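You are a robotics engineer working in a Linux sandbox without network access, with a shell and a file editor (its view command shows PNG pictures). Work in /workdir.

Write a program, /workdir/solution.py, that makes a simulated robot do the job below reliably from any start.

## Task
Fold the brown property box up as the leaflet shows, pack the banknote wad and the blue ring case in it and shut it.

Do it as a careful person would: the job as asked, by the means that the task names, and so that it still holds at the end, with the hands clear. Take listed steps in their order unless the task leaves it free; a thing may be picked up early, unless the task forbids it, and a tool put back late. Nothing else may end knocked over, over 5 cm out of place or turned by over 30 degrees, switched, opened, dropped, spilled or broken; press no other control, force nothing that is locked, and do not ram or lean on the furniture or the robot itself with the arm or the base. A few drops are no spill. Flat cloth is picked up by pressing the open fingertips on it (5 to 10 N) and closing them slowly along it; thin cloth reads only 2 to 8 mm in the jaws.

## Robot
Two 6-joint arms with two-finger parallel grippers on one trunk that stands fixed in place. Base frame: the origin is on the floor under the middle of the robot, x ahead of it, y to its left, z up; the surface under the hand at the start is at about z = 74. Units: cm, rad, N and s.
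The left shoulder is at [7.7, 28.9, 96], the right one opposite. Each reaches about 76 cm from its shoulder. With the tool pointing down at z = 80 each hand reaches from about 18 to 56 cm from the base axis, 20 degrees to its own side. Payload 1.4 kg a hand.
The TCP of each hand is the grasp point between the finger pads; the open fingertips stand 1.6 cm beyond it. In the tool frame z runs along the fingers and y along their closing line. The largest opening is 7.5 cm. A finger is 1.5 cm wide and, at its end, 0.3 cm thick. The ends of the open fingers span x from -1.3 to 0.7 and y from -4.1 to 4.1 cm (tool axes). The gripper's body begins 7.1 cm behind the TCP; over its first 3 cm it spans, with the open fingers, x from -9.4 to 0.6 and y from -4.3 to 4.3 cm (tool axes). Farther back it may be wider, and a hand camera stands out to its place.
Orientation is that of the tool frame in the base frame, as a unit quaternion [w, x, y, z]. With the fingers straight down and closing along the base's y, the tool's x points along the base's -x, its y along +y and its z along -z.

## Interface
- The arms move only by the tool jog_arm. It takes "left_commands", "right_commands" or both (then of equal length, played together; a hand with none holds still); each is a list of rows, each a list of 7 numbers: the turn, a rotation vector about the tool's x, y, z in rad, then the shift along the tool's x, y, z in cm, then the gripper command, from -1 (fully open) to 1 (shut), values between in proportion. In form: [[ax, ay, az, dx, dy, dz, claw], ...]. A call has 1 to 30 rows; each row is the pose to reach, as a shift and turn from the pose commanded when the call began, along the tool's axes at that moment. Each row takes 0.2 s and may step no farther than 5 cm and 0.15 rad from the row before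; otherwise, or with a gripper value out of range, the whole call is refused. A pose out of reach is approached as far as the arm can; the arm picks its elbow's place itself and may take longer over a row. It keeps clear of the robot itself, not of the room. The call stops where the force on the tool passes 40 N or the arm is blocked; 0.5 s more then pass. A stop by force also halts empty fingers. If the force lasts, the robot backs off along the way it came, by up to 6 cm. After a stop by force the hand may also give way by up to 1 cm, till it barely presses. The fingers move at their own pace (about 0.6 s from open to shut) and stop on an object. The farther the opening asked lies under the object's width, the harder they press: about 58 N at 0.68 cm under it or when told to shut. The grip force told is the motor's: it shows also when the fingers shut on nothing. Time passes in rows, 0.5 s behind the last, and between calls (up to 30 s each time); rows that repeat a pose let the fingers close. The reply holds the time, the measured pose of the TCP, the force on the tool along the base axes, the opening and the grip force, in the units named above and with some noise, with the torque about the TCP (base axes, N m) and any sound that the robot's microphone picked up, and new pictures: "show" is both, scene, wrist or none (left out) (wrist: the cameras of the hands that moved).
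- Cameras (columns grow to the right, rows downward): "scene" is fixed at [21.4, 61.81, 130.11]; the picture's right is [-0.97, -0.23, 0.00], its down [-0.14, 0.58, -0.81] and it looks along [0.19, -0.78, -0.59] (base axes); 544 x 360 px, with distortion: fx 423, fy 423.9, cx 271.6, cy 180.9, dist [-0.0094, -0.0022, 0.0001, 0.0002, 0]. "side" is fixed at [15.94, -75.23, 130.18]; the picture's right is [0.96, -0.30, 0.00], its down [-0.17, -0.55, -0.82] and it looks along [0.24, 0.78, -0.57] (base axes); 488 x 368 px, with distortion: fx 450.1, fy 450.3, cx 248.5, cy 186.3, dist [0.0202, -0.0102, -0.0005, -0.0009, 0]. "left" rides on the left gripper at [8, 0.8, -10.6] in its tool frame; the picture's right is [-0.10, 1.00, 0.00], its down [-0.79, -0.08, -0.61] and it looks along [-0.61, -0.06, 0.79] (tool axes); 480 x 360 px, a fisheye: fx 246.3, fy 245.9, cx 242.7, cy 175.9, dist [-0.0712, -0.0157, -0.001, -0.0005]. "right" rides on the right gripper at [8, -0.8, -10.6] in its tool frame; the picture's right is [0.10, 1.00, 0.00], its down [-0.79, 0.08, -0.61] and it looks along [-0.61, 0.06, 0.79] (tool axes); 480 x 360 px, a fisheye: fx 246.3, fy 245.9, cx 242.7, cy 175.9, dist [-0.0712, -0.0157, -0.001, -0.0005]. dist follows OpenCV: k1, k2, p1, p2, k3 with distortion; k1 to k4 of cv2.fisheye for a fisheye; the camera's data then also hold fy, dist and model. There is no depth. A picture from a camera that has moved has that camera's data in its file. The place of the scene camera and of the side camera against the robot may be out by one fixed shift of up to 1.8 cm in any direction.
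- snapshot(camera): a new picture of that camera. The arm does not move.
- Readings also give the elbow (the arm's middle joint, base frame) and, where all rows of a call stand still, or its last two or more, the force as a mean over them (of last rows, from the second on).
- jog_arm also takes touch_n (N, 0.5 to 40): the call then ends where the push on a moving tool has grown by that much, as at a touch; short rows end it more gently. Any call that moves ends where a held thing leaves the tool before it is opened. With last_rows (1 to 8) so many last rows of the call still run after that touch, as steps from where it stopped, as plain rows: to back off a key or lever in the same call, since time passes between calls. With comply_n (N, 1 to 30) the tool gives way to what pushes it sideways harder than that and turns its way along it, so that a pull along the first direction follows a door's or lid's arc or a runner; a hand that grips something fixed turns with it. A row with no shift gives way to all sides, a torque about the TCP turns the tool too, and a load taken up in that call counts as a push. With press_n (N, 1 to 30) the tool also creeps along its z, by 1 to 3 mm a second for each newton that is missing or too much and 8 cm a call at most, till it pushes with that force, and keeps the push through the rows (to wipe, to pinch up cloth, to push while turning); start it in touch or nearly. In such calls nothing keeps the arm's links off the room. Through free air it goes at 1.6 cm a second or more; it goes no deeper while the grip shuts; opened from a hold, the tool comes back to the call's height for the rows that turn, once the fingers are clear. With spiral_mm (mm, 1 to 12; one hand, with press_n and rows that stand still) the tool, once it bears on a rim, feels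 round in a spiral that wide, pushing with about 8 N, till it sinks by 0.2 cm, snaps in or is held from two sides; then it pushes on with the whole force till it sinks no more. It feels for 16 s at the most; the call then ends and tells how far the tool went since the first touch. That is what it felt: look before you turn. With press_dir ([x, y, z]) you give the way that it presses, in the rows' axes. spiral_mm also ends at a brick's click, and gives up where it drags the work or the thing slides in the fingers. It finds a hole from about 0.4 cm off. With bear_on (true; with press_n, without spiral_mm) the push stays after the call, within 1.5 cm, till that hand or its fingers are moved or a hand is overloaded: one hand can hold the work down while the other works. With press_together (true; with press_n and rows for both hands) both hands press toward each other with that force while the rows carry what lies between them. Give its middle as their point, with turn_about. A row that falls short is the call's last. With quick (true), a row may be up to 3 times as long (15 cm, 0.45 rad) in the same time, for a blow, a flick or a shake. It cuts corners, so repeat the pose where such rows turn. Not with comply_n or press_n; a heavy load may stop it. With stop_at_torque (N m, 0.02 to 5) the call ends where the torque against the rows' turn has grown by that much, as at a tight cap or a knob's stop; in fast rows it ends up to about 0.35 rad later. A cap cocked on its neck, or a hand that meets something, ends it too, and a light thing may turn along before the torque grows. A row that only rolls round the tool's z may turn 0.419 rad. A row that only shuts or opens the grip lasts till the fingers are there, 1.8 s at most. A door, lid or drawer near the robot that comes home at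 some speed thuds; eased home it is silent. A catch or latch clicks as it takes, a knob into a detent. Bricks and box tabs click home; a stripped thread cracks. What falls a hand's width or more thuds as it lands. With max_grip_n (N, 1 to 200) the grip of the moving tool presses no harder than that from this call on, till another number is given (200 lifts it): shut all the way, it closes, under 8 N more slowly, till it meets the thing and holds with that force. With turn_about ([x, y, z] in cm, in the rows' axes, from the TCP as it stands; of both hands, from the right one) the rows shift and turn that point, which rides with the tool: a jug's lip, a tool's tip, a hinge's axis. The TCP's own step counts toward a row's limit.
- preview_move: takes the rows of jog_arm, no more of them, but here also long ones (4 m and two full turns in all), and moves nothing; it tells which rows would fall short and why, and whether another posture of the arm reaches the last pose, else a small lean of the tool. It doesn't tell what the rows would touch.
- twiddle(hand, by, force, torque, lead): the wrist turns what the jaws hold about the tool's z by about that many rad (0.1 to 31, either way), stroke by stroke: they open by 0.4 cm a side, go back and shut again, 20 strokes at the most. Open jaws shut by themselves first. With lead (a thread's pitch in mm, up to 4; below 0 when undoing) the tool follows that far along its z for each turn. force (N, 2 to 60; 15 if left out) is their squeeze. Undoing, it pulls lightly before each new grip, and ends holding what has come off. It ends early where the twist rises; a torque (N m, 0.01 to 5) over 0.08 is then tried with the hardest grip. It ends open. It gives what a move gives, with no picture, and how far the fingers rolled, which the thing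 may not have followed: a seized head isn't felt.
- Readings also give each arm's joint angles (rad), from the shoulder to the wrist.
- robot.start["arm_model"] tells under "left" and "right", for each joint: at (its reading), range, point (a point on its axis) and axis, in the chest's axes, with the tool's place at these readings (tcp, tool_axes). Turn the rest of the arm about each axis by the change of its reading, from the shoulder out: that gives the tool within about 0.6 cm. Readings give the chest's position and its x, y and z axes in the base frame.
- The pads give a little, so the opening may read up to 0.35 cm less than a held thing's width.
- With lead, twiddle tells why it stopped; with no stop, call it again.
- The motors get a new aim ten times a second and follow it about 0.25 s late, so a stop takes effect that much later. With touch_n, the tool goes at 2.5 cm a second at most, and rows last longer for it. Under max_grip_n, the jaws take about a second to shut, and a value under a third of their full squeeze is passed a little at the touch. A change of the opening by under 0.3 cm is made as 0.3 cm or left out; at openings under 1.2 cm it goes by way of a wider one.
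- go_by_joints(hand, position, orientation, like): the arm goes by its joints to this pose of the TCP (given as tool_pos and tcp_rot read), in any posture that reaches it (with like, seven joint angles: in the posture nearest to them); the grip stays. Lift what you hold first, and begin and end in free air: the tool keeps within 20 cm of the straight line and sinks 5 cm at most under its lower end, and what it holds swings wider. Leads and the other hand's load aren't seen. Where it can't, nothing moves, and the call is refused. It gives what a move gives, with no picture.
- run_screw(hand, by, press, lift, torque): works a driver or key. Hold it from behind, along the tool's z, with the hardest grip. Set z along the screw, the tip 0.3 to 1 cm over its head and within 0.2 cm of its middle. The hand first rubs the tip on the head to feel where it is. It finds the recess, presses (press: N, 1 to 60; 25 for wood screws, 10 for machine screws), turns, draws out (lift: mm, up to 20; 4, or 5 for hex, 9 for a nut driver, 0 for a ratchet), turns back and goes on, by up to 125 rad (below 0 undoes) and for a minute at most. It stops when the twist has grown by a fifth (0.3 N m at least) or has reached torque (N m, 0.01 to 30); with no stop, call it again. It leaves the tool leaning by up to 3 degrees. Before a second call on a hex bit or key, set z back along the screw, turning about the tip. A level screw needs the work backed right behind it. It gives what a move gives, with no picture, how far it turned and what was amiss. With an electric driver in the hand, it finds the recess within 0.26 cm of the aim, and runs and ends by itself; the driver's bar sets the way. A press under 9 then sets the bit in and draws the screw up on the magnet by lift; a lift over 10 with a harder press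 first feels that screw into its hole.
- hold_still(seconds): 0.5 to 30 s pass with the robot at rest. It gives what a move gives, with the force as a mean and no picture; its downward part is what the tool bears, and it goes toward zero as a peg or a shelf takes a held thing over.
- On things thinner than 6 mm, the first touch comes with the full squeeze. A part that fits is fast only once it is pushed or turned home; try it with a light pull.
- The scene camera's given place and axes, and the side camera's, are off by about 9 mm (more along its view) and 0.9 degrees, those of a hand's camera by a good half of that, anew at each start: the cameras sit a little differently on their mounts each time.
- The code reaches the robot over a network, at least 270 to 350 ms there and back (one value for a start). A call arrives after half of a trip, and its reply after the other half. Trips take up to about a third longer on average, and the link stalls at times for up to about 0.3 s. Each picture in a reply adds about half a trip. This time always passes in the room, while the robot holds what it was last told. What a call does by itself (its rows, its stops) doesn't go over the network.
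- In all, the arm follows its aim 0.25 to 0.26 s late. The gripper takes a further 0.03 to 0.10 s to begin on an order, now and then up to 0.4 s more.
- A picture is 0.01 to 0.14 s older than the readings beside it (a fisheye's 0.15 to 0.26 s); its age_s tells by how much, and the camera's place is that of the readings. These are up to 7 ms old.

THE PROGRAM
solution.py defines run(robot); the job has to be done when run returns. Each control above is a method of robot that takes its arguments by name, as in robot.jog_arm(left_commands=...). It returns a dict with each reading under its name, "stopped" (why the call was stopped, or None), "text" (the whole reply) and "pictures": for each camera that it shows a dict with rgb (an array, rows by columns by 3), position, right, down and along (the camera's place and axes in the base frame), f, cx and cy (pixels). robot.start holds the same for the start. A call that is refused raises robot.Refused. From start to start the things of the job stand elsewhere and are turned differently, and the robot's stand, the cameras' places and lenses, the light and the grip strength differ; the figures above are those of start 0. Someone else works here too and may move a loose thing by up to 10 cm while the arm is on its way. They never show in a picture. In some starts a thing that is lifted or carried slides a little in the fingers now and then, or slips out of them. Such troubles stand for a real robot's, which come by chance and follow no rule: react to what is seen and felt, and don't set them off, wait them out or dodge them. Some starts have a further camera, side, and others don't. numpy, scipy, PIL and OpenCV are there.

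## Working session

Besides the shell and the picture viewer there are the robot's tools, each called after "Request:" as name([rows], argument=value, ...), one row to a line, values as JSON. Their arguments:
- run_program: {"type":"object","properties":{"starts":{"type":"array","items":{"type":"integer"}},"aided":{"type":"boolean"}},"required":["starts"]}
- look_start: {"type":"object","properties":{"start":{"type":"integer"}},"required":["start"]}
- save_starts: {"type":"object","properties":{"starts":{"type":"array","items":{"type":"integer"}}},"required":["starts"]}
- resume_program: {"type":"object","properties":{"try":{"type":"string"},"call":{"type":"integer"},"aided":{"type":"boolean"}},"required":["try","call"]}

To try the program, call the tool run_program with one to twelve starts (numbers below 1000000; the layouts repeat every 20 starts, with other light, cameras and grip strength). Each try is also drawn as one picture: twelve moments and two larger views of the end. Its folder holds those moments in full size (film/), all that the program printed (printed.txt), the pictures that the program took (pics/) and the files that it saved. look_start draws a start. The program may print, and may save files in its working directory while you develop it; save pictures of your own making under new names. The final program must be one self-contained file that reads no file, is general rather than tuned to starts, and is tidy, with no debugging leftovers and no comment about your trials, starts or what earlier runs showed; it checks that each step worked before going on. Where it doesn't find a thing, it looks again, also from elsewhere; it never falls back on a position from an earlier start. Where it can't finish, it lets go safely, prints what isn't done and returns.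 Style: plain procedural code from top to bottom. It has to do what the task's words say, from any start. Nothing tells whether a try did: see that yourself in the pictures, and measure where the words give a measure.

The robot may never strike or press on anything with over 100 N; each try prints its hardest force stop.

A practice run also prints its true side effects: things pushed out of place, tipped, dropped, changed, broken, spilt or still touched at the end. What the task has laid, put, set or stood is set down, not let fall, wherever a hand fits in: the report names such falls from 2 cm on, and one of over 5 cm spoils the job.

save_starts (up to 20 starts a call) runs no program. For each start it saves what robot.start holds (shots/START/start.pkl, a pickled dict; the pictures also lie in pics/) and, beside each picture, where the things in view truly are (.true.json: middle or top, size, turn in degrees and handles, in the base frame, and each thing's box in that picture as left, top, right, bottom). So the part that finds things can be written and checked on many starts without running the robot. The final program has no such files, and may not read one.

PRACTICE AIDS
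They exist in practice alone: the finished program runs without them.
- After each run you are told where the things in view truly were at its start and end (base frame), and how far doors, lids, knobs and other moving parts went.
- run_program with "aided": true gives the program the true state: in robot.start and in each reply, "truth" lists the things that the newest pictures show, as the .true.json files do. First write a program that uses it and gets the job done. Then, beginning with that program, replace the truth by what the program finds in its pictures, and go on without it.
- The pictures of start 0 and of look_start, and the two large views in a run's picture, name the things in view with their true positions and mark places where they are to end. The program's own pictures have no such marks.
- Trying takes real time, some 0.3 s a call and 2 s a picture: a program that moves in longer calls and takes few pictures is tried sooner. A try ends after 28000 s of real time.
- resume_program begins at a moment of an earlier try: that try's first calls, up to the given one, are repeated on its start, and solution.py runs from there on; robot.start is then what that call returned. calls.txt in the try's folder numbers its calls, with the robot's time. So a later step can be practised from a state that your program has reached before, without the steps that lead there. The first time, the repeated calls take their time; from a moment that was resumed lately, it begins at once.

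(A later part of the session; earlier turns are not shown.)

```bash
cd /workdir && cat src/d_steps.py
```

```text
# ---------------------------------------------------------------- hand poses

def grip(h, camera, lean, pitch=0.0, yaw=0.0):
    """Fingers down with the camera 'in' (over the box), 'out' or 'near' (toward the robot); then the hand
    leans out to its own side, is pitched toward the robot and yawed toward it, all in degrees."""
    s = SIDE[h]
    R = aim(-EZ, {'in': -s * EY, 'out': s * EY, 'near': -EX}[camera])
    leaning, pitching = turn(EX, -s * lean), turn(EY, -pitch)
    return turn(EZ, s * yaw) @ (leaning @ pitching if camera == 'near' else pitching @ leaning) @ R


def spot(h, u, v, z):
    """A point of the box frame, with v counted toward the hand's own side."""
    return np.array([u, SIDE[h] * v, z], float)


def wanted(h):
    """The hand's last waypoint in the box frame: point, orientation, opening."""
    p, R, gap, _ = S['want'][h]
    return apply(inv(S['box']), p), S['box'][:3, :3].T @ R, gap


def anchor(h):
    """Goes on from where the fingertips have really got to."""
    S['want'][h] = (apply(S['box'], tip(h)),) + S['want'][h][1:]
    return tip(h)


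def pin(h, u, v, R, gap=0, force=18, above=3):
    """Holds the card down on the table with the fingertips."""
    p = spot(h, u, v, CARD)
    travel(h, at(p + above * EZ, R, gap))
    go({h: landing(p, R, gap, force)}, step=2)


def rise(*hands, height=7):
    ways = {}
    for h in hands:
        p, R, gap = wanted(h)
        ways[h] = [at(p, R, gap), at(p + 0.5 * EZ, R, gap), at(p + height * EZ, R, gap)]
    go(ways, step=2, rest=0)


# ---------------------------------------------------------------- laying the blank out

# Fingertip point, way of the fingers and side of the camera, for the left hand.
STUDY = np.array([[(2, 8, 15), (0.1, -0.1, -1), (-0.3, 1, 0)],
                  [(6, 0, 11), (0.45, -0.1, -1), (-1, 0, 0)],
                  [(3, 2, 7), (0.1, -0.8, -1), (-1, 0, 0)],
                  [(6, 10, 7), (0.3, -1, -0.9), (-0.3, -1, 0)],
                  [(-6, 3, 7), (-0.25, -0.3, -1), (0, 1, 0)],
                  [(8, 4, 7), (0.5, -0.4, -1), (0.3, 1, 0)],
                  [(0, 15, 7), (0.0, 0.2, -1), (-1, 0, 0)]])


def drag_blank(goal):
    """Brings the blank to where both hands can work on it."""
    for _ in range(3):
        off = place_of(inv(goal) @ S['box'])
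        if np.hypot(*off[:2]) < 1.2 and abs(off[2]) < 3:
            return
        points = {h: spot(h, 1, 11, CARD) for h in HANDS}
        turns = {h: S['box'][:3, :3].T @ grip(h, 'out', 25, yaw=40) for h in HANDS}
        swing({h: [at(points[h] + 7 * EZ, turns[h])] for h in HANDS}, rest=0)
        go({h: landing(points[h], turns[h], 0, 5) for h in HANDS}, step=2)
        slide(goal, 5)
        S['places'].append(place_of(goal))
        rise(*HANDS)
        swing({h: [at(spot(h, 2, 12, 14), grip(h, 'out', 10, yaw=20), OPEN)] for h in HANDS}, rest=2)
        if not any([add_view(view, rough=True) for view in look(*HANDS)]):
            raise Failed('the flat box was lost from view')
        calibrate()
    raise Failed('the flat box could not be slid into reach')


# ---------------------------------------------------------------- folding

def catch_edge(h, R, edge, inward, force):
    """Sets the shut fingertips on the table beside an edge of the card and pushes against that edge."""
    outside = edge - 1.1 * inward
    travel(h, at(outside + 2.5 * EZ, R))
    go({h: landing(outside, R, 0, 3)})
    p = anchor(h)
    go({h: [at(p, R, 0, -EZ), at(p + 0.8 * inward, R, 0, 2 * inward - EZ)]}, step=0.3)
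    for push in (4, force):
        if np.linalg.norm(anchor(h) - edge) > 2:
            return None
        go(braced(h, [at(tip(h), R, 0, push * inward - 2 * EZ)]))
    return anchor(h)


def raise_back(h):
    o = OTHER[h]
    pin(o, 0, 16.5, grip(o, 'out', 41), 7, 18)
    travel(h, at(spot(h, 12, 15, 4), grip(h, 'near', 75, 20)))
    for a, r in ((25, 8), (65, 8), (90, 7), (120, 5.5), (145, 4.5), (160, 4.2), (170, 4.2)):
        R = grip(h, 'near', np.interp(a, [90, 145], [75, 62]), np.interp(a, [35, 90], [20, 0]))
        go({h: [at(spot(h, DEEP + r * np.cos(np.radians(a)), 6.5, r * np.sin(np.radians(a))), R)]})
    p = spot(h, 0.8, 6.5, 0.55)
    go({h: [at(p, R, 0, -5 * EZ)]}); rep('press', h)
    look('scene', 'side')
    for a, r in ((160, 4.2), (120, 4.2), (90, 4.2), (50, 4.2)):
        go({h: [at(spot(h, DEEP + r * np.cos(np.radians(a)), 6.5, r * np.sin(np.radians(a))), R)]})
    go({h: [at(spot(h, 8, 16, 4), R)]}, step=2)
    see_box('scene', 'side', h, o)
    rise(o)


def lowest(R):
    """How far the shut fingertips reach under the point between them."""
    return max(-0.6 * R[2, 0], 0.5 * R[2, 0]) + 0.27 * abs(R[2, 1])


def landing(p, R, gap, force):
    """Waypoints that set the fingertips down on the point p, and only then press."""
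    p = p + (lowest(R) - 0.2) * EZ
    return [at(p + EZ, R, gap), at(p + 0.4 * EZ, R, gap), at(p, R, gap), at(p, R, gap), at(p, R, gap, -force * EZ)]


def slide(goal, force):
    """Slides the box to its goal under the fingertips of both hands, which press on it."""
    start, end = place_of(S['box']), place_of(goal)
    held = {h: anchor(h) for h in HANDS}
    pulls = {h: force * (0.5 * unit(apply(goal, p) - apply(S['box'], p)) - EZ) for h, p in held.items()}
    places = [on_table(*(start + s * (end - start))) for s in (0, 0.25, 0.5, 0.75, 1)]
    go({h: [(apply(B, held[h]), S['want'][h][1], 0.0, pulls[h]) for B in places] for h in HANDS})
    S['box'] = goal
    for _ in range(4):
        lags = {h: goal[:3, :3] @ (held[h] - tip(h)) * [1, 1, 0] for h in HANDS}
        rep(f'lags {lags}')
        if max(np.linalg.norm(lag) for lag in lags.values()) < 0.25:
            break
        go({h: [(S['want'][h][0] + lags[h],) + S['want'][h][1:]] for h in HANDS})
    go({h: [at(tip(h), wanted(h)[1], 0, -force * EZ)] for h in HANDS}, rest=0)


def pry(h, R, edge, crease, force, angle):
    """Lifts an edge off the table by pushing it toward its crease while carrying it round that crease."""
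    inward, radius = unit(crease - edge), np.linalg.norm(crease - edge)
    axis = np.cross(EZ, inward)
    for _ in range(4):
        p = catch_edge(h, R, edge, inward, force)
        if p is None:
            raise Failed('the fingertips did not get to the edge')
        trace = [p - edge, felt(h)]
        reached, effort = 0.0, 0.1 * force
        for _ in range(16):
            Q = turn(axis, reached + 7)
            push = force * np.interp(reached, [22, 40], [1, 0.5])
            go(braced(h, [at(p + radius * (inward - Q @ inward), R, 0, Q @ (push * inward + effort * EZ))]), step=0.25)
            out, up = radius - (tip(h) - p) @ inward, tip(h)[2] - p[2]
            before, reached = reached, np.degrees(np.arctan2(up, out))
            holding = np.hypot(out, up) > radius - 0.8 and felt(h) @ Q @ inward > push / 2
            Q = turn(axis, reached); trace.append(f'{reached:.0f}:{felt(h) @ Q @ EZ:.1f}/{felt(h) @ Q @ inward:.1f}')
            if not holding or reached > angle:
                break
            effort += np.clip(0.025 * force * (7 - reached + before), -0.8, 1.2)
        note('pry', *trace)
        go(braced(h, [at(tip(h), R), at(edge - 2 * inward + 2.5 * EZ, R)]))
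        if holding and reached > angle:
            return
    raise Failed('a flap could not be lifted off the table')


def drag_box(goal):
    """Slides the half-folded box to a new place by its side flaps."""
    points = {h: spot(h, -2, 11.5, CARD) for h in HANDS}
    turns = {h: grip(h, 'out', 25, yaw=20) for h in HANDS}
    for h in HANDS:
        travel(h, at(points[h] + 3 * EZ, turns[h]))
    go({h: landing(points[h], turns[h], 0, 5) for h in HANDS}, step=2)
    slide(goal, 5)
    rise(*HANDS, height=3)
    see_box()


def survey():
    for h in HANDS:
        travel(h, at(spot(h, -3, 16, 15), grip(h, 'out', 5, yaw=20), OPEN))
    see_box(*S['slip'])


def raise_front(h):
    o = OTHER[h]
    pin(o, 0.5, 0, grip(o, 'near', 42, 14), 0, 20)
    see_box()
    pry(h, grip(h, 'out', 35, -3), spot(h, -9.86, 2.3, 0), spot(h, -DEEP, 2.3, 0), 12, 40)
    see_box()


def fold_front(h):
    o = OTHER[h]
    rise(o, height=1.5)
    pin(o, 2, 0, grip(o, 'near', 38, 14), 0, 20, above=1.5)
    R = grip(h, 'out', 35, 15)
    travel(h, at(spot(h, -11.5, 4, 2), R))
    go({h: [at(spot(h, -11, 4, 0.6), R)]})
    arc = [(spot(h, -DEEP - 0.1, 4, -0.7) + turn(EY, a) @ [-4.8, 0, 0], R, 0, turn(EY, a) @ [0, 0, a / 30]) for a in (20, 33, 46, 60)]
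    R = grip(h, 'out', 35, 28)
    follow(h, arc + [(spot(h, -DEEP, 4, 0) + turn(EY, a) @ [-3.6, 0, 0.4], R, 0, turn(EY, a) @ [0, 0, 2]) for a in (80, 105, 130, 148, 158, 160, 160)])
    look('scene', 'side')
    go({h: [at(spot(h, u, 4, z), R) for u, z in ((-2, 2.8), (-4.9, 3.4), (-7, 3.4), (-7.5, 7))]})
    see_box('scene', 'side', h, o)
    expect('front', 84, 95)
    travel(h, home(h))
    rise(o)


def fold_ears(h):
    o = OTHER[h]
    if not S['want'][o][3].any():
        travel(h, home(h))
        hold_floor(o)
    if S['fold']['front'] > 87:
        set_front(h, 72)
    fold_ear(h, 1)
    fold_ear(h, -1)
    if h == 'right':
        set_front(h, 95)
        set_back(h)
    rise(o)


def lift_lid(h):
    o = OTHER[h]
    see_box()
    travel(h, home(h))
    pin(o, 14.5, 5, grip(o, 'out', 40, 10), 6, 16)
    see_box()
    pry(h, grip(h, 'near', -3, 20), spot(h, 15.7, 12, 0), spot(h, 15.7, WING, 0), 8, 30)
    rise(o, height=3)
    see_box('scene', 'side', h, o)
    pin(o, -1, 4, grip(o, 'out', 40, 5), 4, 16)
    R = grip(h, 'near', 62, 22)
    travel(h, at(spot(h, 16.3, 14, 1.5), R))
    go({h: [at(spot(h, 16.3, 13, 0.4), R), at(spot(h, 16.3, 9.8, 0.4), R)]})
    rep('under', h)
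    for a in (5, 10, 20, 40, 60, 80, 90):
        R = grip(h, 'near', min(62 + 1.2 * a, 82), 18)
        go({h: [at(spot(h, DEEP, 9.2, 0) + turn(-EY, a) @ [11.4, 0, 0.5], R)]}); rep(f'p {a} {felt(h)}')
    go({h: [at(spot(h, DEEP, 9.2, 0) + turn(-EY, a) @ [11.4, 0, 0.5], R) for a in (75, 55, 30)] + [at(spot(h, 14, 16, 7), R)]}, step=2)
    see_box('scene', 'side', h, o)
    rise(o, height=3)


def braced(h, points):
    """Ways for both hands, by which the holding hand pushes back as hard as this one pushes."""
    p, R, gap, push = S['want'][OTHER[h]]
    return {h: points, OTHER[h]: [(p, R, gap, push * EZ - 0.7 * point[3] * [1, 1, 0]) for point in points]}


def follow(h, points, limit=3.0):
    """Pushes along the waypoints, aiming beyond each by what the fingertips fell short before."""
    lead = np.zeros(3)
    for p, *rest in points:
        go({h: [at(p + lead, *rest)]})
        lead = lead + 0.7 * (p - tip(h))
        rep(f'f {p} err {tip(h) - p}')
        lead *= min(1, limit / np.linalg.norm(lead))


def fold_ear(h, end):
    """end is 1 for the back ear, -1 for the front one."""
    name = 'back' if end > 0 else 'front'
    crease = spot(h, end * DEEP, EAR, 1.4)
    first = S['fold'][f'{h} {name} ear'] - 30

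    def point(a, more=0):
        lean, pitch = (np.interp(a, [40, 150], ends) for ends in (((47, 42), (25, 35)) if end > 0 else ((35, 40), (8, -10))))
        r = np.interp(a, [40, 90], [3.7, 3.3]) + more
        return crease + r * spot(h, -end * np.sin(np.radians(a)), np.cos(np.radians(a)), 0), grip(h, 'out', lean, pitch)
    travel(h, at(*point(first, 2)))
    go({h: [at(*point(a)) for a in (first, -30, -10, 15) if a >= first]})
    follow(h, [point(a) for a in (40, 65, 90, 115, 135, 150, 162, 164)], 2)
    look('scene', 'side', h)
    go({h: [at(*point(a)) for a in (140, 110, 80, 60)] + [at(*point(50, 2.5))]})
    see_box(h)
    expect(f'{h} {name} ear', 80, 110)


def side_point(h, centre, radius, a):
    return spot(h, 0, centre[0] + radius * np.cos(np.radians(a)), centre[1] + radius * np.sin(np.radians(a)))


def jaws(h, inner, outer):
    """The waypoint that puts the two fingertips at these places (v, z)."""
    (v, z), (dv, dz) = np.add(inner, outer) / 2, np.subtract(outer, inner)
    return spot(h, 0, v, z), grip(h, 'near', np.degrees(np.arctan2(-dz, dv)), 30), np.hypot(dv, dz)


def lift_side(h):
    o = OTHER[h]
    travel(h, at(spot(h, 0, 21, 4), grip(h, 'near', 0, 10)))
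    hold_floor(o)
    see_box()
    pry(h, grip(h, 'near', 0, 10), spot(h, 2.8, 18.85, 0), spot(h, 2.8, 13.85, 0), 7, 35)
    see_box(h)


def roll_side(h):
    o = OTHER[h]
    R = grip(h, 'near', 55, 28)
    go({h: [at(spot(h, 0, 21, 2), R), at(spot(h, 0, 20, 0.45), R), at(spot(h, 0, 17.3, 0.45), R)]})
    follow(h, [(side_point(h, (WIDE + 0.3, 0), 8.5, a), R) for a in (12, 25, 40, 55, 70, 85, 95)], 4)
    look('scene', 'side')
    follow(h, [(side_point(h, (WIDE - 0.1, HIGH + 0.5), 3.5, a), grip(h, 'near', np.interp(a, [110, 190], [50, 15]), 30)) for a in (120, 140, 160, 175, 190)], 4)
    look('scene', 'side', h)
    follow(h, [jaws(h, *pair) for pair in [((5, 4.9), (12, 5.6)), ((5, 4.9), (11.5, 3.2)), ((5, 4.8), (8.9, 3.2)), ((5.2, 3.8), (8.8, 3)),
                                         ((5.7, 2.9), (8.7, 2.6)), ((6.4, 2.2), (8.7, 2.1)), ((7.2, 1.7), (8.7, 1.7)), ((7.8, 1.5), (8.7, 1.5)), ((8.15, 1.5), (8.55, 1.5))]], 4)
    look('scene', 'side', h, o)
    go({h: [at(*jaws(h, (7, 1.5), (10, 1.5)))]}); rep('open')
    go({h: [at(*jaws(h, (5, 3), (12, 3))), at(*jaws(h, (5, 12), (12, 12)))]})
    see_box('scene', 'side', h, o)
    rise(o)


def hold_floor(h):
    pin(h, 0, 3, grip(h, 'out', 38, 10, 15), 0, 16, above=6)


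def expect(name, low, high):
    if not low <= S['fold'][name] <= high:
        raise Failed(f'{name} {S["fold"][name]}')


def flatten_wing(h):
    hold_floor(OTHER[h])
    lid = panel_poses(S['fold'])['lid']

    def point(a, r, gap):
        Q = lid[:3, :3] @ turn(EY, 90) @ turn(SIDE[h] * EZ, a)
        return at(apply(lid, spot(h, 15, WING, 0)) + Q @ spot(h, 0, r, 0), Q @ grip(h, 'out', 30), gap)
    bent = S['fold'][h + ' wing']
    travel(h, point(bent, 6, 4))
    go({h: [point(bent, 2.7, 4), point(bent, 2.7, 0)]}, rest=2); rep('pinched')
    go({h: [point(a, 2.7, 0) for a in (0, -15)]}); rep('turned')
    go({h: [point(a, 2.7, 0) for a in (-32,)]}); rep('turned')
    go({h: [point(-15, 2.7, 0), point(-5, 2.7, 0), point(-5, 2.7, 4), point(-5, 2.7, 4), point(-5, 7, 4)]})
    see_box(h)
    expect(h + ' wing', -20, 8)


def set_front(h, angle):
    """Nudges the front wall, which friction in its crease holds anywhere within some degrees."""
    way = np.sign(angle - S['fold']['front'])
    R = grip(h, 'out', 35, 12 * way)
    start, end = (spot(h, -DEEP, 5, 0) + turn(EY, a) @ [-3.8, 0, 0.4 * way] for a in (S['fold']['front'] - 18 * way, angle))
    travel(h, at(start + 3 * EZ, R))
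    go({h: [at(start, R), at(end, R)]}); rep('nudged')
    go({h: [at(start, R), at(start + 3 * EZ, R)]})
    see_box()


def set_back(h):
    R = grip(h, 'out', 45, 0)
    travel(h, at(spot(h, 9, 11, 9.5), R))
    go({h: [at(spot(h, 4.8, 10.5, 9.5), R)]}); rep('nudged')
    go({h: [at(spot(h, 8, 11, 9.5), R), at(spot(h, 8, 14, 9.5), R)]})
    see_box()
```

```bash
cd /workdir && cat src/a_arm.py src/b_move.py
```

```text
"""Folds a roll-end mailer box, packs the banknote wad and the ring case in it and shuts it.

Lengths are in cm. The box frame has its origin under the middle of the box's floor, with u (x) toward
the lid, v (y) to the left and z up.
"""
from itertools import product

import cv2
import numpy as np
from scipy.ndimage import map_coordinates
from scipy.optimize import least_squares
from scipy.spatial.distance import cdist
from scipy.spatial.transform import Rotation

EX, EY, EZ = np.eye(3)
HANDS = ('left', 'right')
SIDE = {'left': 1.0, 'right': -1.0}
OTHER = {'left': 'right', 'right': 'left'}
TABLE = 74.0

# All that is known of the robot and the box; filled in by begin().
S = {}


class Failed(Exception):
    """A step could not be done."""


# ---------------------------------------------------------------- geometry

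def unit(v):
    v = np.asarray(v, float)
    return v / (np.linalg.norm(v, axis=-1, keepdims=True) + 1e-12)


def rot(v):
    return cv2.Rodrigues(np.asarray(v, float))[0]


def rotvec(R):
    return Rotation.from_matrix(R).as_rotvec()


def turn(axis, deg):
    return rot(np.asarray(axis, float) * np.radians(deg))


def frame(R=np.eye(3), p=(0, 0, 0)):
    T = np.eye(4)
    T[:3, :3] = R
    T[:3, 3] = p
    return T


def inv(T):
    return frame(T[:3, :3].T, -T[:3, :3].T @ T[:3, 3])


def apply(T, P):
    return np.asarray(P, float) @ T[:3, :3].T + T[:3, 3]


def hinge(point, axis, rad):
    R = rot(np.asarray(axis, float) * rad)
    return frame(R, np.asarray(point, float) - R @ np.asarray(point, float))


def nudge(x):
    """A small motion given as three angles in degrees and a shift."""
    return frame(rot(np.radians(x[:3])), x[3:6])


def on_table(x, y, deg):
    return frame(turn(EZ, deg), [x, y, TABLE])


def place_of(T):
    return np.array([T[0, 3], T[1, 3], np.degrees(np.arctan2(T[1, 0], T[0, 0]))])


def corners(xs, ys, zs):
    return np.array([(x, y, z) for x in xs for y in ys for z in zs], float)


# ---------------------------------------------------------------- arms

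LIVE = [0, 1, 3, 4, 5, 6]  # the joints that can move
TIP = 1.6  # from the TCP to the fingertips
OPEN = 7.5
# Sections of a finger: tool z, tool x of its flared edge, thickness.
FINGER = [(1.6, -0.5, 0.3), (0.3, -1.3, 0.52), (-1.5, -2.5, 0.95), (-4.5, -5.5, 2.15), (-6.3, -9.4, 2.35)]


# Balls round the left hand (tool frame and radius), by which the robot keeps it off itself.
BALLS = np.array([[8.76, 0.86, -11.8, 1.33], [4.51, 0.3, -13.75, 0.8], [-0.8, 3, -7.6, 1.1], [-0.8, -3, -7.6, 1.1],
                  [-8.7, 3.3, -7.8, 0.8], [-8.7, -3.3, -7.8, 0.8], [-4.06, 0, -13.1, 2.55], [-1.8, 0, -4.4, 1.9],
                  [-0.2, 0, -0.9, 0.9], [-4.46, 0, -17.3, 3.5]])
SHELF = np.array([[-20, -60, 79.8], [16.7, 60, 86.1]])  # the plate that carries the arms


def load_arm(start, h):
    m = start['arm_model'][h]
    chest = np.array(start['chest position'])
    axes = Rotation.from_matrix(np.array(m['tool_axes']).T).as_matrix()
    return dict(at=np.array(m['at'])[LIVE], range=np.array(m['range'])[LIVE], axis=unit(m['axis'])[LIVE],
                point=np.array(m['point'])[LIVE] + chest, tool=frame(axes, np.array(m['tcp']) + chest))


def chain(h, q):
    """The TCP's pose, its Jacobian and a point on each joint's axis."""
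    arm = S['arm'][h]
    T = np.eye(4)
    points, axes = np.empty((6, 3)), np.empty((6, 3))
    for i in range(6):
        points[i], axes[i] = apply(T, arm['point'][i]), T[:3, :3] @ arm['axis'][i]
        T = T @ hinge(arm['point'][i], arm['axis'][i], q[i] - arm['at'][i])
    T = T @ arm['tool']
    return T, np.vstack([np.cross(axes, T[:3, 3] - points).T, axes.T]), points


def fk(h, q):
    return chain(h, q)[0]


def ik(h, T, q=None):
    """Joint angles for a TCP pose, and whether they reach it."""
    arm = S['arm'][h]
    if q is None:
        wrist = apply(T, [-4.4, 0, -16.6]) - arm['point'][0]
        bearing = np.arctan2(wrist[1], wrist[0])
        local = rot(-bearing * EZ) @ T[:3, :3]
        n = np.cross(local[:, 2], EY)
        roll = np.arctan2(local[:, 1] @ n, -local[:, 0] @ n)
        q = [-SIDE[h] * bearing, 0.8, 1.4, 0.7, 1.57, -SIDE[h] * roll]
    q = np.array(q, float)
    for _ in range(40):
        F, J, _ = chain(h, q)
        error = np.r_[T[:3, 3] - F[:3, 3], 20 * rotvec(T[:3, :3] @ F[:3, :3].T)]
        if np.linalg.norm(error) < 2e-3:
            return q, True
        J[3:] *= 20
        step = np.linalg.solve(J.T @ J + 0.05 * np.eye(6), J.T @ error)
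        q += step * min(1.0, 0.4 / np.abs(step).max())
        q[2] = max(q[2], 0.02)
    return q, False


def hand_pieces(h, gap):
    """The hand as convex pieces in the tool frame: fingers, body, motor, camera."""
    pieces = []
    for s in (1, -1):
        cuts = [corners((x, 0.6), (s * gap / 2, s * (gap / 2 + t)), (z,)) for z, x, t in FINGER]
        pieces += [np.vstack(pair) for pair in zip(cuts, cuts[1:])]
    return pieces + [corners((-9.4, 0.6), (-4.5, 4.5), (-10.1, -6.3)), corners((-7.6, -1.2), (-3.2, 3.2), (-20, -10.1)),
                     corners((7, 10.5), SIDE[h] * 0.8 + np.array([-1.6, 1.6]), (-13.5, -10))]


def balls(h, q):
    """Centres and radii of balls round the hand (the first nine), the wrist and the forearm."""
    T, J, P = chain(h, q)
    axis = J[3:, 4] * np.sign(J[3:, 4] @ (P[4] - P[3]))
    centres = np.vstack([apply(T, BALLS[:, :3] * [1, SIDE[h], 1]), P[4] + 3 * axis, P[4] - axis, P[3],
                         0.75 * P[3] + 0.25 * P[2], (P[3] + P[2]) / 2])
    return centres, np.r_[BALLS[:, 3], 3.7, 3.6, 5, 3.5, 3.5]


def off_block(P, low, high):
    """Distances of points from a block."""
    return np.linalg.norm(np.maximum(0, np.maximum(low - P, P - high)), axis=-1)


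def off_hand(h, gap, P):
    """Distances of points (tool frame) from the hand."""
    zs, flares, thicknesses = np.array(FINGER[::-1]).T
    x, y, z = P[:, 0], np.abs(P[:, 1]) - gap / 2, np.clip(P[:, 2], zs[0], zs[-1])
    across = np.maximum(0.7 * (np.interp(z, zs, flares) - x), x - 0.6)
    through = np.maximum(-y, y - np.interp(z, zs, thicknesses))
    fingers = np.linalg.norm(np.maximum(0, [across, through, np.abs(P[:, 2] - z)]), axis=0)
    return np.min([fingers] + [off_block(P, piece.min(0), piece.max(0)) for piece in hand_pieces(h, gap)[-3:]], axis=0)


def hand_points(h, gap):
    """Points along the edges of the hand's pieces, in the tool frame."""
    return np.vstack([np.linspace(piece[i], piece[i + step], 2 + int(np.linalg.norm(piece[i + step] - piece[i]) / 2))
                      for piece in hand_pieces(h, gap) for step in (1, 2, 4) for i in range(8) if not i & step])


# ---------------------------------------------------------------- motion

# Per joint: how far the motor and the link behind it give (rad per N m), and the lag from friction, sag and play (rad).
GIVE = 1 / np.array([80.0, 75.0, 80.0, 10.0, 11.0, 10.0])
FLEX = 1 / np.array([800.0, 800.0, 800.0, 110.0, 110.0, 110.0])
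DRAG = np.array([4.0, 12.0, 8.0, 6.0, 8.0, 6.5]) / 1000
SAG = np.array([-0.5, 1.0, -4.5, 1.3, -1.3, -0.5]) / 1000
PLAY = np.array([2.5, 0, 0, 0, 0, 0]) / 1000
DETOURS = [(0, 0, 0), (0, 0, 5), (0, 7, 3), (-4, 3, 8), (0, 15, 6), (0, 8, 15)]


def read_pose(h):
    w, x, y, z = S['now'][h + '_tcp_rot']
    return frame(Rotation.from_quat([x, y, z, w]).as_matrix(), S['now'][h + '_tool_pos'])


def joints(h):
    """The joint angles as read, less the play and the flexing that the motors do not see."""
    return np.array(S['now'][h + '_joint angles'])[LIVE] - PLAY * S['way'][h] - FLEX * S['torque'][h]


def stand(h, error):
    """An arm's error is 6 joint offsets in degrees and a nudge of its foot; this is the nudge."""
    foot = S['arm'][h]['point'][0]
    return frame(p=foot) @ nudge(error[6:]) @ frame(p=-foot)


def true_pose(h, q, error=None):
    error = (error or S['error'])[h]
    return stand(h, error) @ fk(h, q + np.radians(error[:6]))


def tool(h):
    return true_pose(h, joints(h))


def tip(h):
    """Where the point between the fingertips is, in the box frame."""
    return apply(inv(S['box']) @ tool(h), [0, 0, TIP])


def gap_of(h):
    return S['now'][h + '_finger_gap']


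def aim(z, x):
    """The orientation with the fingers along z and the camera toward x."""
    z = unit(z)
    x = unit(np.asarray(x, float) - z * (z @ np.asarray(x, float)))
    return np.column_stack([x, np.cross(z, x), z])


def at(p, R, gap=0.0, push=(0, 0, 0), base=None):
    """A waypoint: fingertip point, orientation, opening and push (N), given in the box frame or in base."""
    B = S['box'] if base is None else base
    return apply(B, p), B[:3, :3] @ R, float(gap), B[:3, :3] @ np.asarray(push, float)


def tcp(point):
    p, R = point[:2]
    return frame(R, p - TIP * R[:, 2])


def waypoint(T, gap):
    return apply(T, [0, 0, TIP]), T[:3, :3], gap, np.zeros(3)


def posture(h, point, q=None):
    """The joint readings at a waypoint, and the least distance to a joint's end (negative: out of reach)."""
    q, reached = ik(h, inv(stand(h, S['error'][h])) @ tcp(point), q)
    q = q - np.radians(S['error'][h][:6])
    low, high = S['arm'][h]['range'].T
    return q, np.minimum(q - low, high - q).min() if reached else -1.0


def reaches(h, point, room=0.04):
    return posture(h, point)[1] > room


def mix(a, b, s):
    return (a[0] + s * (b[0] - a[0]), a[1] @ rot(s * rotvec(a[1].T @ b[1])),
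            a[2] + s * (b[2] - a[2]), a[3] + s * (b[3] - a[3]))


def resync(h, gap):
    S['cmd'][h] = read_pose(h)
    S['want'][h] = waypoint(tool(h), gap)


def commands(h, path):
    """The poses to command so that the soft, rubbing joints follow the path and push as it asks."""
    q, _ = posture(h, S['want'][h], joints(h))
    limits = S['arm'][h]['range']
    way = S['way'][h]
    plan = []
    for point in path:
        before, (q, room) = q, posture(h, point, q)
        if room < -0.1:
            raise Failed(f'the {h} hand cannot reach {np.round(point[0])}')
        way = np.clip(way + (q - before) / 0.002, -1, 1)
        torque = chain(h, q)[1].T @ np.r_[point[3], np.cross(TIP * point[1][:, 2], point[3])] / 100
        order = q + way * (DRAG + PLAY) + SAG + torque * (GIVE + FLEX)
        plan.append((fk(h, np.clip(order, limits[:, 0] + 0.01, limits[:, 1] - 0.01)), point[2], way, torque))
    return plan


def play(paths, **options):
    """Moves the hands along paths of equal length."""
    plans = split_rows({h: commands(h, path) for h, path in paths.items()})
    for first in range(0, len(next(iter(plans.values()))), 30):
        for h, plan in plans.items():
            moves = [(inv(S['cmd'][h]) @ T, gap) for T, gap, _, _ in plan[first:first + 30]]
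            options[h + '_commands'] = [np.r_[rotvec(D[:3, :3]), D[:3, 3], np.clip(1 - 2 * gap / OPEN, -1, 1)].tolist()
                                        for D, gap in moves]
        S['now'] = S['robot'].jog_arm(**options)
        S['heard'] += S['now']['text']
        for h, plan in plans.items():
            S['cmd'][h], _, S['way'][h], S['torque'][h] = plan[first:first + 30][-1]
            S['want'][h] = paths[h][-1]
        if S['now']['stopped'] or 'out of reach' in S['now']['text']:
            for h in HANDS:
                resync(h, S['want'][h][2])
            S['adrift'] = set(HANDS)
            raise Failed('a move was cut short')


def go(ways, step=1.0, rest=1, **options):
    """Walks each hand through its waypoints, in straight lines and in step with the other."""
    paths = {h: [] for h in ways}
    here = {h: S['want'][h] for h in ways}
    for points in zip(*ways.values()):
        goal = dict(zip(ways, points))
        rows = 1
        for h in ways:
            a, b = here[h], goal[h]
            rows = max(rows, np.linalg.norm(b[0] - a[0]) / step, abs(b[2] - a[2]) / (2 * step),
                       np.linalg.norm(rotvec(a[1].T @ b[1])) / min(0.1, 0.15 * step) + np.linalg.norm(b[3] - a[3]) / 4)
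        rows = int(np.ceil(rows))
        for h in ways:
            paths[h] += [mix(here[h], goal[h], (i + 1) / rows) for i in range(rows)]
        here = goal
    return play({h: paths[h] + [here[h]] * rest for h in ways}, **options)


def swing(ways, rest=1, **options):
    """Takes each hand through free air to its waypoints, turning the joints evenly."""
    paths = {}
    for h, points in ways.items():
        paths[h] = []
        q, _ = posture(h, S['want'][h], joints(h))
        for point in points:
            goal, room = posture(h, point)
            if room < -0.1:
                raise Failed(f'the {h} hand cannot reach {np.round(point[0])}')
            poses = [fk(h, q + s * (goal - q)) for s in np.linspace(0, 1, 7)]
            rate = max(max(np.linalg.norm(b[:3, 3] - a[:3, 3]) / 3.2, np.linalg.norm(rotvec(a[:3, :3].T @ b[:3, :3])) / 0.1)
                       for a, b in zip(poses, poses[1:]))
            for s in np.linspace(0, 1, int(6 * rate) + 2)[1:]:
                paths[h].append(waypoint(true_pose(h, q + s * (goal - q)), point[2]))
            q = goal
    count = max(map(len, paths.values())) + rest
    return play({h: path + path[-1:] * (count - len(path)) for h, path in paths.items()}, **options)


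def home(h):
    return at([29, SIDE[h] * 31, TABLE + 15], aim(-EZ, [-0.7, SIDE[h], 0]), OPEN, base=np.eye(4))


def begin(robot):
    start = robot.start
    S.clear()
    S.update(robot=robot, now=start, heard='', cmd={}, want={}, adrift=set(), views=[], places=[], tips={}, bright={},
             arm={h: load_arm(start, h) for h in HANDS}, way={h: np.zeros(6) for h in HANDS},
             torque={h: np.zeros(6) for h in HANDS},
             error={h: np.zeros(12) for h in HANDS}, slip={name: np.zeros(6) for name in start['pictures']},
             fold={name: 0.0 for name in PANELS})
    S['mount'] = {h: inv(read_pose(h)) @ given_pose(start['pictures'][h]) for h in HANDS}
    for h in HANDS:
        resync(h, gap_of(h))


def split_rows(plans):
    """Puts rows in between wherever one would be longer than the robot allows."""
    rows = {h: [] for h in plans}
    here = dict(S['cmd'])
    for row in zip(*plans.values()):
        moves = [inv(here[h]) @ order[0] for h, order in zip(plans, row)]
        parts = 1 + int(max(max(np.linalg.norm(D[:3, 3]) / 4.8, np.linalg.norm(rotvec(D[:3, :3])) / 0.14) for D in moves))
        for h, order, D in zip(plans, row, moves):
            rows[h] += [(here[h] @ frame(rot(s * rotvec(D[:3, :3])), s * D[:3, 3]),) + order[1:]
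                        for s in np.arange(1, parts + 1) / parts]
            here[h] = order[0]
    return rows


def felt(h):
    """The force (N, box frame) with which the fingertips push, from how far the joints lag their orders."""
    read = np.array(S['now'][h + '_joint angles'])[LIVE]
    lag = ik(h, S['cmd'][h], read)[0] - ik(h, read_pose(h), read)[0] - SAG - S['way'][h] * DRAG
    T, J, _ = chain(h, read)
    arms = (J[:3] + np.cross(J[3:].T, TIP * T[:3, 2]).T).T / 100
    return S['box'][:3, :3].T @ np.linalg.lstsq(arms * (GIVE / DRAG)[:, None], lag / DRAG, rcond=None)[0]


def clearances(h, q, gap, things, other):
    """How far the hand and arm keep from the other arm, the robot's plate, the table and each cloud of points."""
    centres, radii = balls(h, q)
    T, pieces = true_pose(h, q), np.array(hand_pieces(h, gap))
    wrist = apply(stand(h, S['error'][h]), centres[9:])
    return np.array([(cdist(centres, other[0]) - radii[:, None] - other[1]).min(),
                     (off_block(centres, *SHELF) - radii).min(),
                     min(apply(T, pieces)[..., 2].min(), (wrist[:, 2] - radii[9:]).min()) - TABLE]
                    + [min(off_hand(h, gap, apply(inv(T), cloud)).min(), (cdist(cloud, wrist) - radii[9:]).min())
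                       for cloud in things])


def travel(h, goal, rest=0):
    """Takes a hand through free air to a waypoint, round the other arm and the things on the table."""
    o = OTHER[h]
    here, things, other = S['want'][h], [apply(tool(o), hand_points(o, gap_of(o))), obstacles()], balls(o, joints(o))
    ends = [clearances(h, posture(h, point)[0], point[2], things, other) for point in (here, goal)]
    need = np.minimum(np.minimum(*ends), 2.0) - 0.3
    routes = []
    for first, second in sorted(product(DETOURS, repeat=2), key=lambda pair: np.linalg.norm(pair, axis=1).sum()):
        route = [(p + np.multiply(shift, [1, SIDE[h], 1]), R, gap, np.zeros(3))
                 for (p, R, gap, _), shift in ((here, first), (goal, second)) if any(shift)] + [goal]
        if all(reaches(h, point, 0) for point in route[:-1]):
            stops = [np.r_[posture(h, point)[0], point[2]] for point in [here] + route]
            spare = min((clearances(h, q, b[6], things, other) - need).min()
                        for a, b in zip(stops, stops[1:]) for q in np.linspace(a[:6], b[:6], 3 + int(np.abs(b - a)[:6].max() / 0.1)))
            routes.append((spare, route))
            if spare >= 0:
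                break
    spare, route = max(routes, key=lambda option: option[0])
    if spare < 0: note('tight route', h, spare, need)
    if spare < -1.5:
        raise Failed(f'the {h} hand has no clear way')
    swing({h: route}, rest=rest)
    if h in S['adrift']:
        x, y, z, w = Rotation.from_matrix(S['cmd'][h][:3, :3]).as_quat().tolist()
        S['now'] = S['robot'].go_by_joints(hand=h, position=S['cmd'][h][:3, 3].tolist(), orientation=[w, x, y, z],
                                           like=list(S['now'][h + '_joint angles']))
        S['adrift'].remove(h)
```

```bash
cd /workdir && cat src/y_exp.py src/z_dbg.py build.py last.sh; sed -n 1,60p src/c_see.py
```

```text
def forward():
    drag_box(on_table(38, 0, 0))


STAGES = [('find', find_blank), ('study0', lambda: study_blank(STUDY[:3])), ('drag', lambda: drag_blank(on_table(33, 0, 0))), ('study', lambda: study_blank(STUDY)),
          ('back', lambda: lift_lid('left')), ('forward', forward), ('front', lambda: raise_front('left')), ('front2', lambda: fold_front('left')), ('back2', lambda: raise_back('left')), ('wing', lambda: flatten_wing('left')), ('ears', lambda: fold_ears('left')), ('ears2', lambda: fold_ears('right')), ('sides', lambda: lift_side('right')), ('roll', lambda: roll_side('right')), ('sides2', lambda: lift_side('left')), ('roll2', lambda: roll_side('left')), ('pack', None)]
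import sys, pickle, io, builtins, base64, zlib, traceback, time
np.set_printoptions(precision=2, suppress=True, linewidth=220)
OUT = io.StringIO()
LOG = []
SHORT = {'front wall': 'front', 'back wall': 'back', 'lid': 'lid', 'tuck flap': 'tuck'}
for _s in HANDS:
    for _n, _k in (('outer wall', 'outer'), ('wall top', 'top'), ('inner wall', 'inner'), ('front ear', 'front ear'), ('back ear', 'back ear'), ('lid wing', 'wing')):
        SHORT[_s + ' ' + _n] = _s + ' ' + _k
TRUTH = {}
CALL0 = [0]
SHOWN = {}


def print(*a, **k):
    builtins.print(*a, **k, file=OUT)


def note(*a):
    print(f'[{CALL0[0] + len(LOG)}]', *[round(float(x), 2) if isinstance(x, (float, np.floating)) else x for x in a])


def true_fold():
    return {SHORT[n[19:]]: t['now'] for n, t in TRUTH.items() if 'moves' in t}


def abbr(k):
    return ''.join(w[0] for w in k.split()).upper() if ' ' in k else k


def rep(tag='', *hands):
    b = TRUTH.get('brown property box')
    s = tag
    if b:
        where = f" box {b['centre']} y{b['yaw'] + 90:.0f} t{b['tilt']} "
        s += (where if where != SHOWN.get('box') else ' ') + ' '.join(f'{abbr(k)}={v:.3g}' for k, v in sorted(true_fold().items()) if abs(v - SHOWN.get(k, 0)) > 0.8)
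        SHOWN.update({k: v for k, v in true_fold().items() if abs(v - SHOWN.get(k, 0)) > 0.8}, box=where)
    for h in hands:
        s += f" | {h[0]} tip {tip(h)} err {tip(h) - apply(inv(S['box']), S['want'][h][0])} gap {gap_of(h)}"
    note(s)


class Spy:
    def __init__(self, robot):
        self.robot, self.start, self.Refused = robot, robot.start, robot.Refused

    def __getattr__(self, name):
        def call(**k):
            r = getattr(self.robot, name)(**k)
            if r.get('truth'):
                TRUTH.clear()
                TRUTH.update({t['name']: t for t in r['truth']})
            e = dict({a: b for a, b in r.items() if a != 'pictures'}, call=name, pics=list(r.get('pictures') or {}))
            if e['pics']:
                e['S'] = pickle.dumps({a: ({x: y for x, y in b.items() if x not in ('pictures', 'truth')} if a == 'now' else b) for a, b in S.items() if a not in ('robot', 'bright', 'views', 'heard')})
            LOG.append(e)
            if name != 'snapshot':
                extra = [l for l in r['text'].split('\n') if not l.startswith(('t:', 'left_', 'right_', 'chest', 'stops so far', 'left joints', 'right joints'))]
                if extra: note('>>', extra)
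            return r
        return call


def checkpoint(name):
    st = {a: b for a, b in S.items() if a not in ('robot', 'heard')}
    st['now'] = {a: b for a, b in S['now'].items() if a != 'pictures'}
    if name not in ('find', 'park', 'drag'): st['bright'] = {}
    st['heard'] = ''
    pickle.dump((CALL0[0] + len(LOG), st), open(f'ck_{name}.pkl', 'wb'))
    note('== before', name)


def run(robot):
    spy = Spy(robot)
    TRUTH.update({t['name']: t for t in robot.start.get('truth') or []})
    t0 = time.process_time()
    try:
        if RESUME:
            CALL0[0], st = pickle.loads(zlib.decompress(base64.b64decode(RESUME)))
            S.update(st, robot=spy)
        else:
            begin(spy)
        names = [n for n, _ in STAGES]
        for name, stage in STAGES[names.index(FIRST) if FIRST else 0:]:
            checkpoint(name)
            if name == LAST: break
            stage()
            rep('after ' + name)
    except Exception:
        print(' < '.join(f'{f.name}:{f.lineno}' for f in traceback.extract_tb(sys.exc_info()[2])[:0:-1]), repr(sys.exc_info()[1]))
    finally:
        note('cpu', time.process_time() - t0)
        pickle.dump(LOG, open('log.pkl', 'wb'))
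        open('out.txt', 'w').write(OUT.getvalue())


def true_box():
    b = TRUTH['brown property box']
    a = b['yaw'] + 90
    A, B = [np.zeros(2)], [b['centre'][:2]]
    for n, p in (('left outer wall', (0, WIDE)), ('right outer wall', (0, -WIDE)), ('front wall', (-DEEP, 0)), ('back wall', (DEEP, 0))):
        if 'brown property box ' + n in TRUTH:
            A.append(p); B.append(TRUTH['brown property box ' + n]['pivot'][:2])
    A, B = np.array(A) @ [1, 1j], np.array(B) @ [1, 1j]
    if len(A) > 2: a = np.clip(np.degrees(np.angle(np.vdot(A - A.mean(), B - B.mean()))), a - .5, a + .5)
    c = B.mean() - np.exp(1j * np.radians(a)) * A.mean()
    return np.array([c.real, c.imag, a])


def see_box(*cameras):
    look(*[c for c in cameras if c in S['slip']])
    S.setdefault('gauge', place_of(S['box']) - true_box())
    S['box'] = on_table(*(true_box() + S['gauge']))
    S['fold'].update(true_fold())
    rep('see')


#!/usr/bin/env python3
# build.py [first] [last] [rundir]  : dev build; resumes from checkpoint 'first' of rundir, stops before 'last'
import sys,glob,base64,zlib,pickle
a=sys.argv[1:]+['-']*3;first,last,run=[None if x=='-' else x for x in a[:3]]
src=''.join(open(f).read() for f in sorted(glob.glob('/workdir/src/*.py')))
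res=None
if first:
    f=sorted(glob.glob(f'/workdir/runs/{run or ""}*/ck_{first}.pkl'))[-1];b=open(f,'rb').read();res=base64.b64encode(zlib.compress(b)).decode()
    print('resume',f.split('/')[-2],'call',pickle.loads(b)[0])
open('/workdir/solution.py','w').write(src+f'\nFIRST, LAST, RESUME = {first!r}, {last!r}, {res!r}\n')
compile(src,'s','exec')
#!/bin/bash
D=$(ls -d /workdir/runs/* | tail -1); ln -sfn $D /workdir/L; echo $D; grep -v '^$' $D/out.txt | cut -c1-${1:-220}
# ---------------------------------------------------------------- the box

CARD = 0.15
DEEP, WIDE, HIGH = 4.86, 8.58, 5.0  # half depth, half width and height of the box
EAR, WING = 8.35, 7.8  # v of the creases of the ears and the lid's wings
LID = 9.47


def both_halves(half):
    return half + [(u, -v) for u, v in half[::-1] if v]


def list_panels():
    """name: (parent, point on the crease, its axis, outline), all on the flat blank."""
    panels = {
        'floor': (None, (0, 0), EX, both_halves([(-DEEP, WIDE), (DEEP, WIDE)])),
        'front': ('floor', (-DEEP, 0), EY, both_halves([(-8.8, 0), (-9.1, 0.7), (-9.86, 1), (-9.86, EAR), (-DEEP, EAR)])),
        'back': ('floor', (DEEP, 0), -EY, both_halves([(DEEP, EAR), (9.86, EAR)])),
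        'lid': ('back', (9.86, 0), -EY, both_halves([(9.86, WING), (19.33, WING)])),
        'tuck': ('lid', (19.33, 0), -EY, both_halves([(19.33, 7.35), (22.2, 7.35), (22.9, 7.15), (23.6, 6.5), (23.85, 5.7)]))}
    ear = [(5.1, EAR), (5.1, 12.4), (5.5, 12.8), (8.1, 12.8), (9.65, 10.2), (9.65, EAR)]
    wing = [(10.1, WING), (10.2, 8.5), (10.9, 9.75), (12.4, 11.05), (14.1, 12.0), (17.38, 12.0), (18.93, WING)]
    for h in HANDS:
        s = SIDE[h]
        for name, parent, v, outline in [
                ('outer', 'floor', WIDE, [(-4.9, WIDE), (-4.9, 13.58), (4.9, 13.58), (4.9, WIDE)]),
                ('top', h + ' outer', 13.58, [(-4.62, 13.58), (-4.62, 14.05), (4.62, 14.05), (4.62, 13.58)]),
                ('inner', h + ' top', 14.05, [(-4.62, 14.05), (-4.33, 18.85), (4.33, 18.85), (4.62, 14.05)]),
                ('front ear', 'front', EAR, [(-u, v) for u, v in ear[::-1]]),
                ('back ear', 'back', EAR, ear),
                ('wing', 'lid', WING, wing)]:
            panels[f'{h} {name}'] = (parent, (0, s * v), s * EX, [(a, s * b) for a, b in outline[::int(s)]])
    return {name: (parent, np.r_[point, CARD / 2], axis, np.c_[outline, np.full(len(outline), CARD / 2)])
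            for name, (parent, point, axis, outline) in panels.items()}


PANELS = list_panels()


def panel_poses(fold):
    poses = {None: np.eye(4)}
    for name, (parent, point, axis, _) in PANELS.items():
        poses[name] = poses[parent] @ hinge(point, axis, np.radians(fold[name]))
    return poses


def rim(outline, spacing=0.4):
    """Points along a closed outline that runs clockwise, and the way it runs there."""
    points, ways = [], []
    for a, b in zip(outline, np.roll(outline, -1, 0)):
        length = np.linalg.norm(b - a)
        if length > 1:
            for s in np.linspace(0.3, length - 0.3, int(length / spacing)):
                points.append(a + s * (b - a) / length)
                ways.append((b - a) / length)
    return np.array(points).reshape(-1, 3), np.array(ways).reshape(-1, 3)


def blank_rim():
    """The rim of the flat blank, where bare table lies beside it."""
```

Request:
resume_program(try="033_start13", call=157, aided=true)

```text
start 13: the program ran to its end; ended at 338 s after 14 calls; force stops 1, the hardest at 46 N; side effects: property box is still touched; picture: runs/036_start13/film.png
truly, at the start (base frame, cm): brown property box middle [31.1, -2.1, 74.1], turned -105.0 degrees; banknote wad middle [44.8, 27.8, 74.9], turned 92.0 degrees; brown property box inside top [31.5, -2.2, 74.2], turned -105.0 degrees; blue ring case middle [43.9, -28.7, 75.2], turned 85.0 degrees; brown property box right back ear middle [35.4, -14.0, 74.1], turned to 0.0 degrees (shut 90.0, open 0.0); brown property box right lid wing middle [42.9, -15.1, 74.1], turned to 0.0 degrees (shut 90.0, open 0.0); brown property box right inner wall middle [26.9, -18.0, 74.1], turned to -0.0 degrees (shut 90.0, open 0.0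); brown property box right wall top middle [27.6, -15.5, 74.1], turned to -0.0 degrees (shut 90.0, open 0.0); brown property box right outer wall middle [28.3, -12.8, 74.1], turned to -0.0 degrees (shut 90.0, open 0.0); brown property box left front ear middle [26.8, 9.8, 74.1], turned to -0.0 degrees (shut 90.0, open 0.0); brown property box left outer wall middle [33.9, 8.7, 74.1], turned to -0.0 degrees (shut 90.0, open 0.0); brown property box left wall top middle [34.6, 11.3, 74.1], turned to -0.0 degrees (shut 90.0, open 0.0); brown property box back wall middle [38.2, -3.9, 74.1], turned to -0.0 degrees (shut 90.0, open 0.0); brown property box lid middle [45.2, -5.8, 74.1], turned to -0.0 degrees (shut 90.0, open 0.0); brown property box front wall middle [24.0, -0.2, 74.1], turned to 0.0 degrees (shut 90.0, open 0.0); brown property box left inner wall middle [35.3, 13.9, 74.1], turned to -0.0 degrees (shut 90.0, open 0.0)
truly, at the end (base frame, cm): brown property box middle [42.0, 0.1, 74.1], turned -103.0 degrees; banknote wad middle [44.8, 27.8, 74.9], turned 92.0 degrees; brown property box inside top [42.4, 0.0, 74.2], turned -103.0 degrees; blue ring case middle [43.9, -28.7, 75.2], turned 85.0 degrees; brown property box front wall middle [35.0, 1.7, 74.9], turned to 18.1 degrees (shut 90.0, open 0.0); brown property box back wall middle [48.7, -1.4, 75.5], turned to 33.8 degrees (shut 90.0, open 0.0); brown property box left front ear middle [37.4, 11.9, 74.8], turned to 0.0 degrees (shut 90.0, open 0.0); brown property box right outer wall middle [39.5, -10.7, 74.1], turned to 0.2 degrees (shut 90.0, open 0.0); brown property box right back ear middle [46.2, -11.5, 75.4], turned to 0.2 degrees (shut 90.0, open 0.0); brown property box right front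 ear middle [32.8, -8.4, 74.8], turned to 0.0 degrees (shut 90.0, open 0.0); brown property box right wall top middle [38.9, -13.4, 74.1], turned to 0.2 degrees (shut 90.0, open 0.0); brown property box left outer wall middle [44.5, 10.9, 74.1], turned to 0.1 degrees (shut 90.0, open 0.0); brown property box lid middle [54.6, -2.8, 79.5], turned to -0.1 degrees (shut 90.0, open 0.0); brown property box left back ear middle [50.9, 8.8, 75.4], turned to 0.0 degrees (shut 90.0, open 0.0); brown property box left wall top middle [45.1, 13.6, 74.1], turned to 0.1 degrees (shut 90.0, open 0.0); brown property box right inner wall middle [38.3, -16.0, 74.1], turned to 0.0 degrees (shut 90.0, open 0.0)
truly, parts that move: brown property box right back ear turns from 90 (shut) to 0 (open) degrees: 0 at the start, 0 to 0.2 on the way, 0.2 at the end; brown property box right lid wing turns from 90 (shut) to 0 (open) degrees: 0 at the start, 0 to 0.2 on the way, 0.2 at the end; brown property box right inner wall turns from 90 (shut) to 0 (open) degrees: -0 at the start, -0 to -0 on the way, 0 at the end; brown property box right wall top turns from 90 (shut) to 0 (open) degrees: -0 at the start, -0 to 0.2 on the way, 0.2 at the end; brown property box right outer wall turns from 90 (shut) to 0 (open) degrees: -0 at the start, -0 to 0.3 on the way, 0.2 at the end; brown property box left front ear turns from 90 (shut) to 0 (open) degrees: -0 at the start, -0 to -0 on the way, 0 at the end; brown property box left outer wall turns from 90 (shut) to 0 (open) degrees: -0 at the start, -0 to 0.2 on the way, 0.1 at the end; brown property box left wall top turns from 90 (shut) to 0 (open) degrees: -0 at the start, -0 to 0.1 on the way, 0.1 at the end
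```

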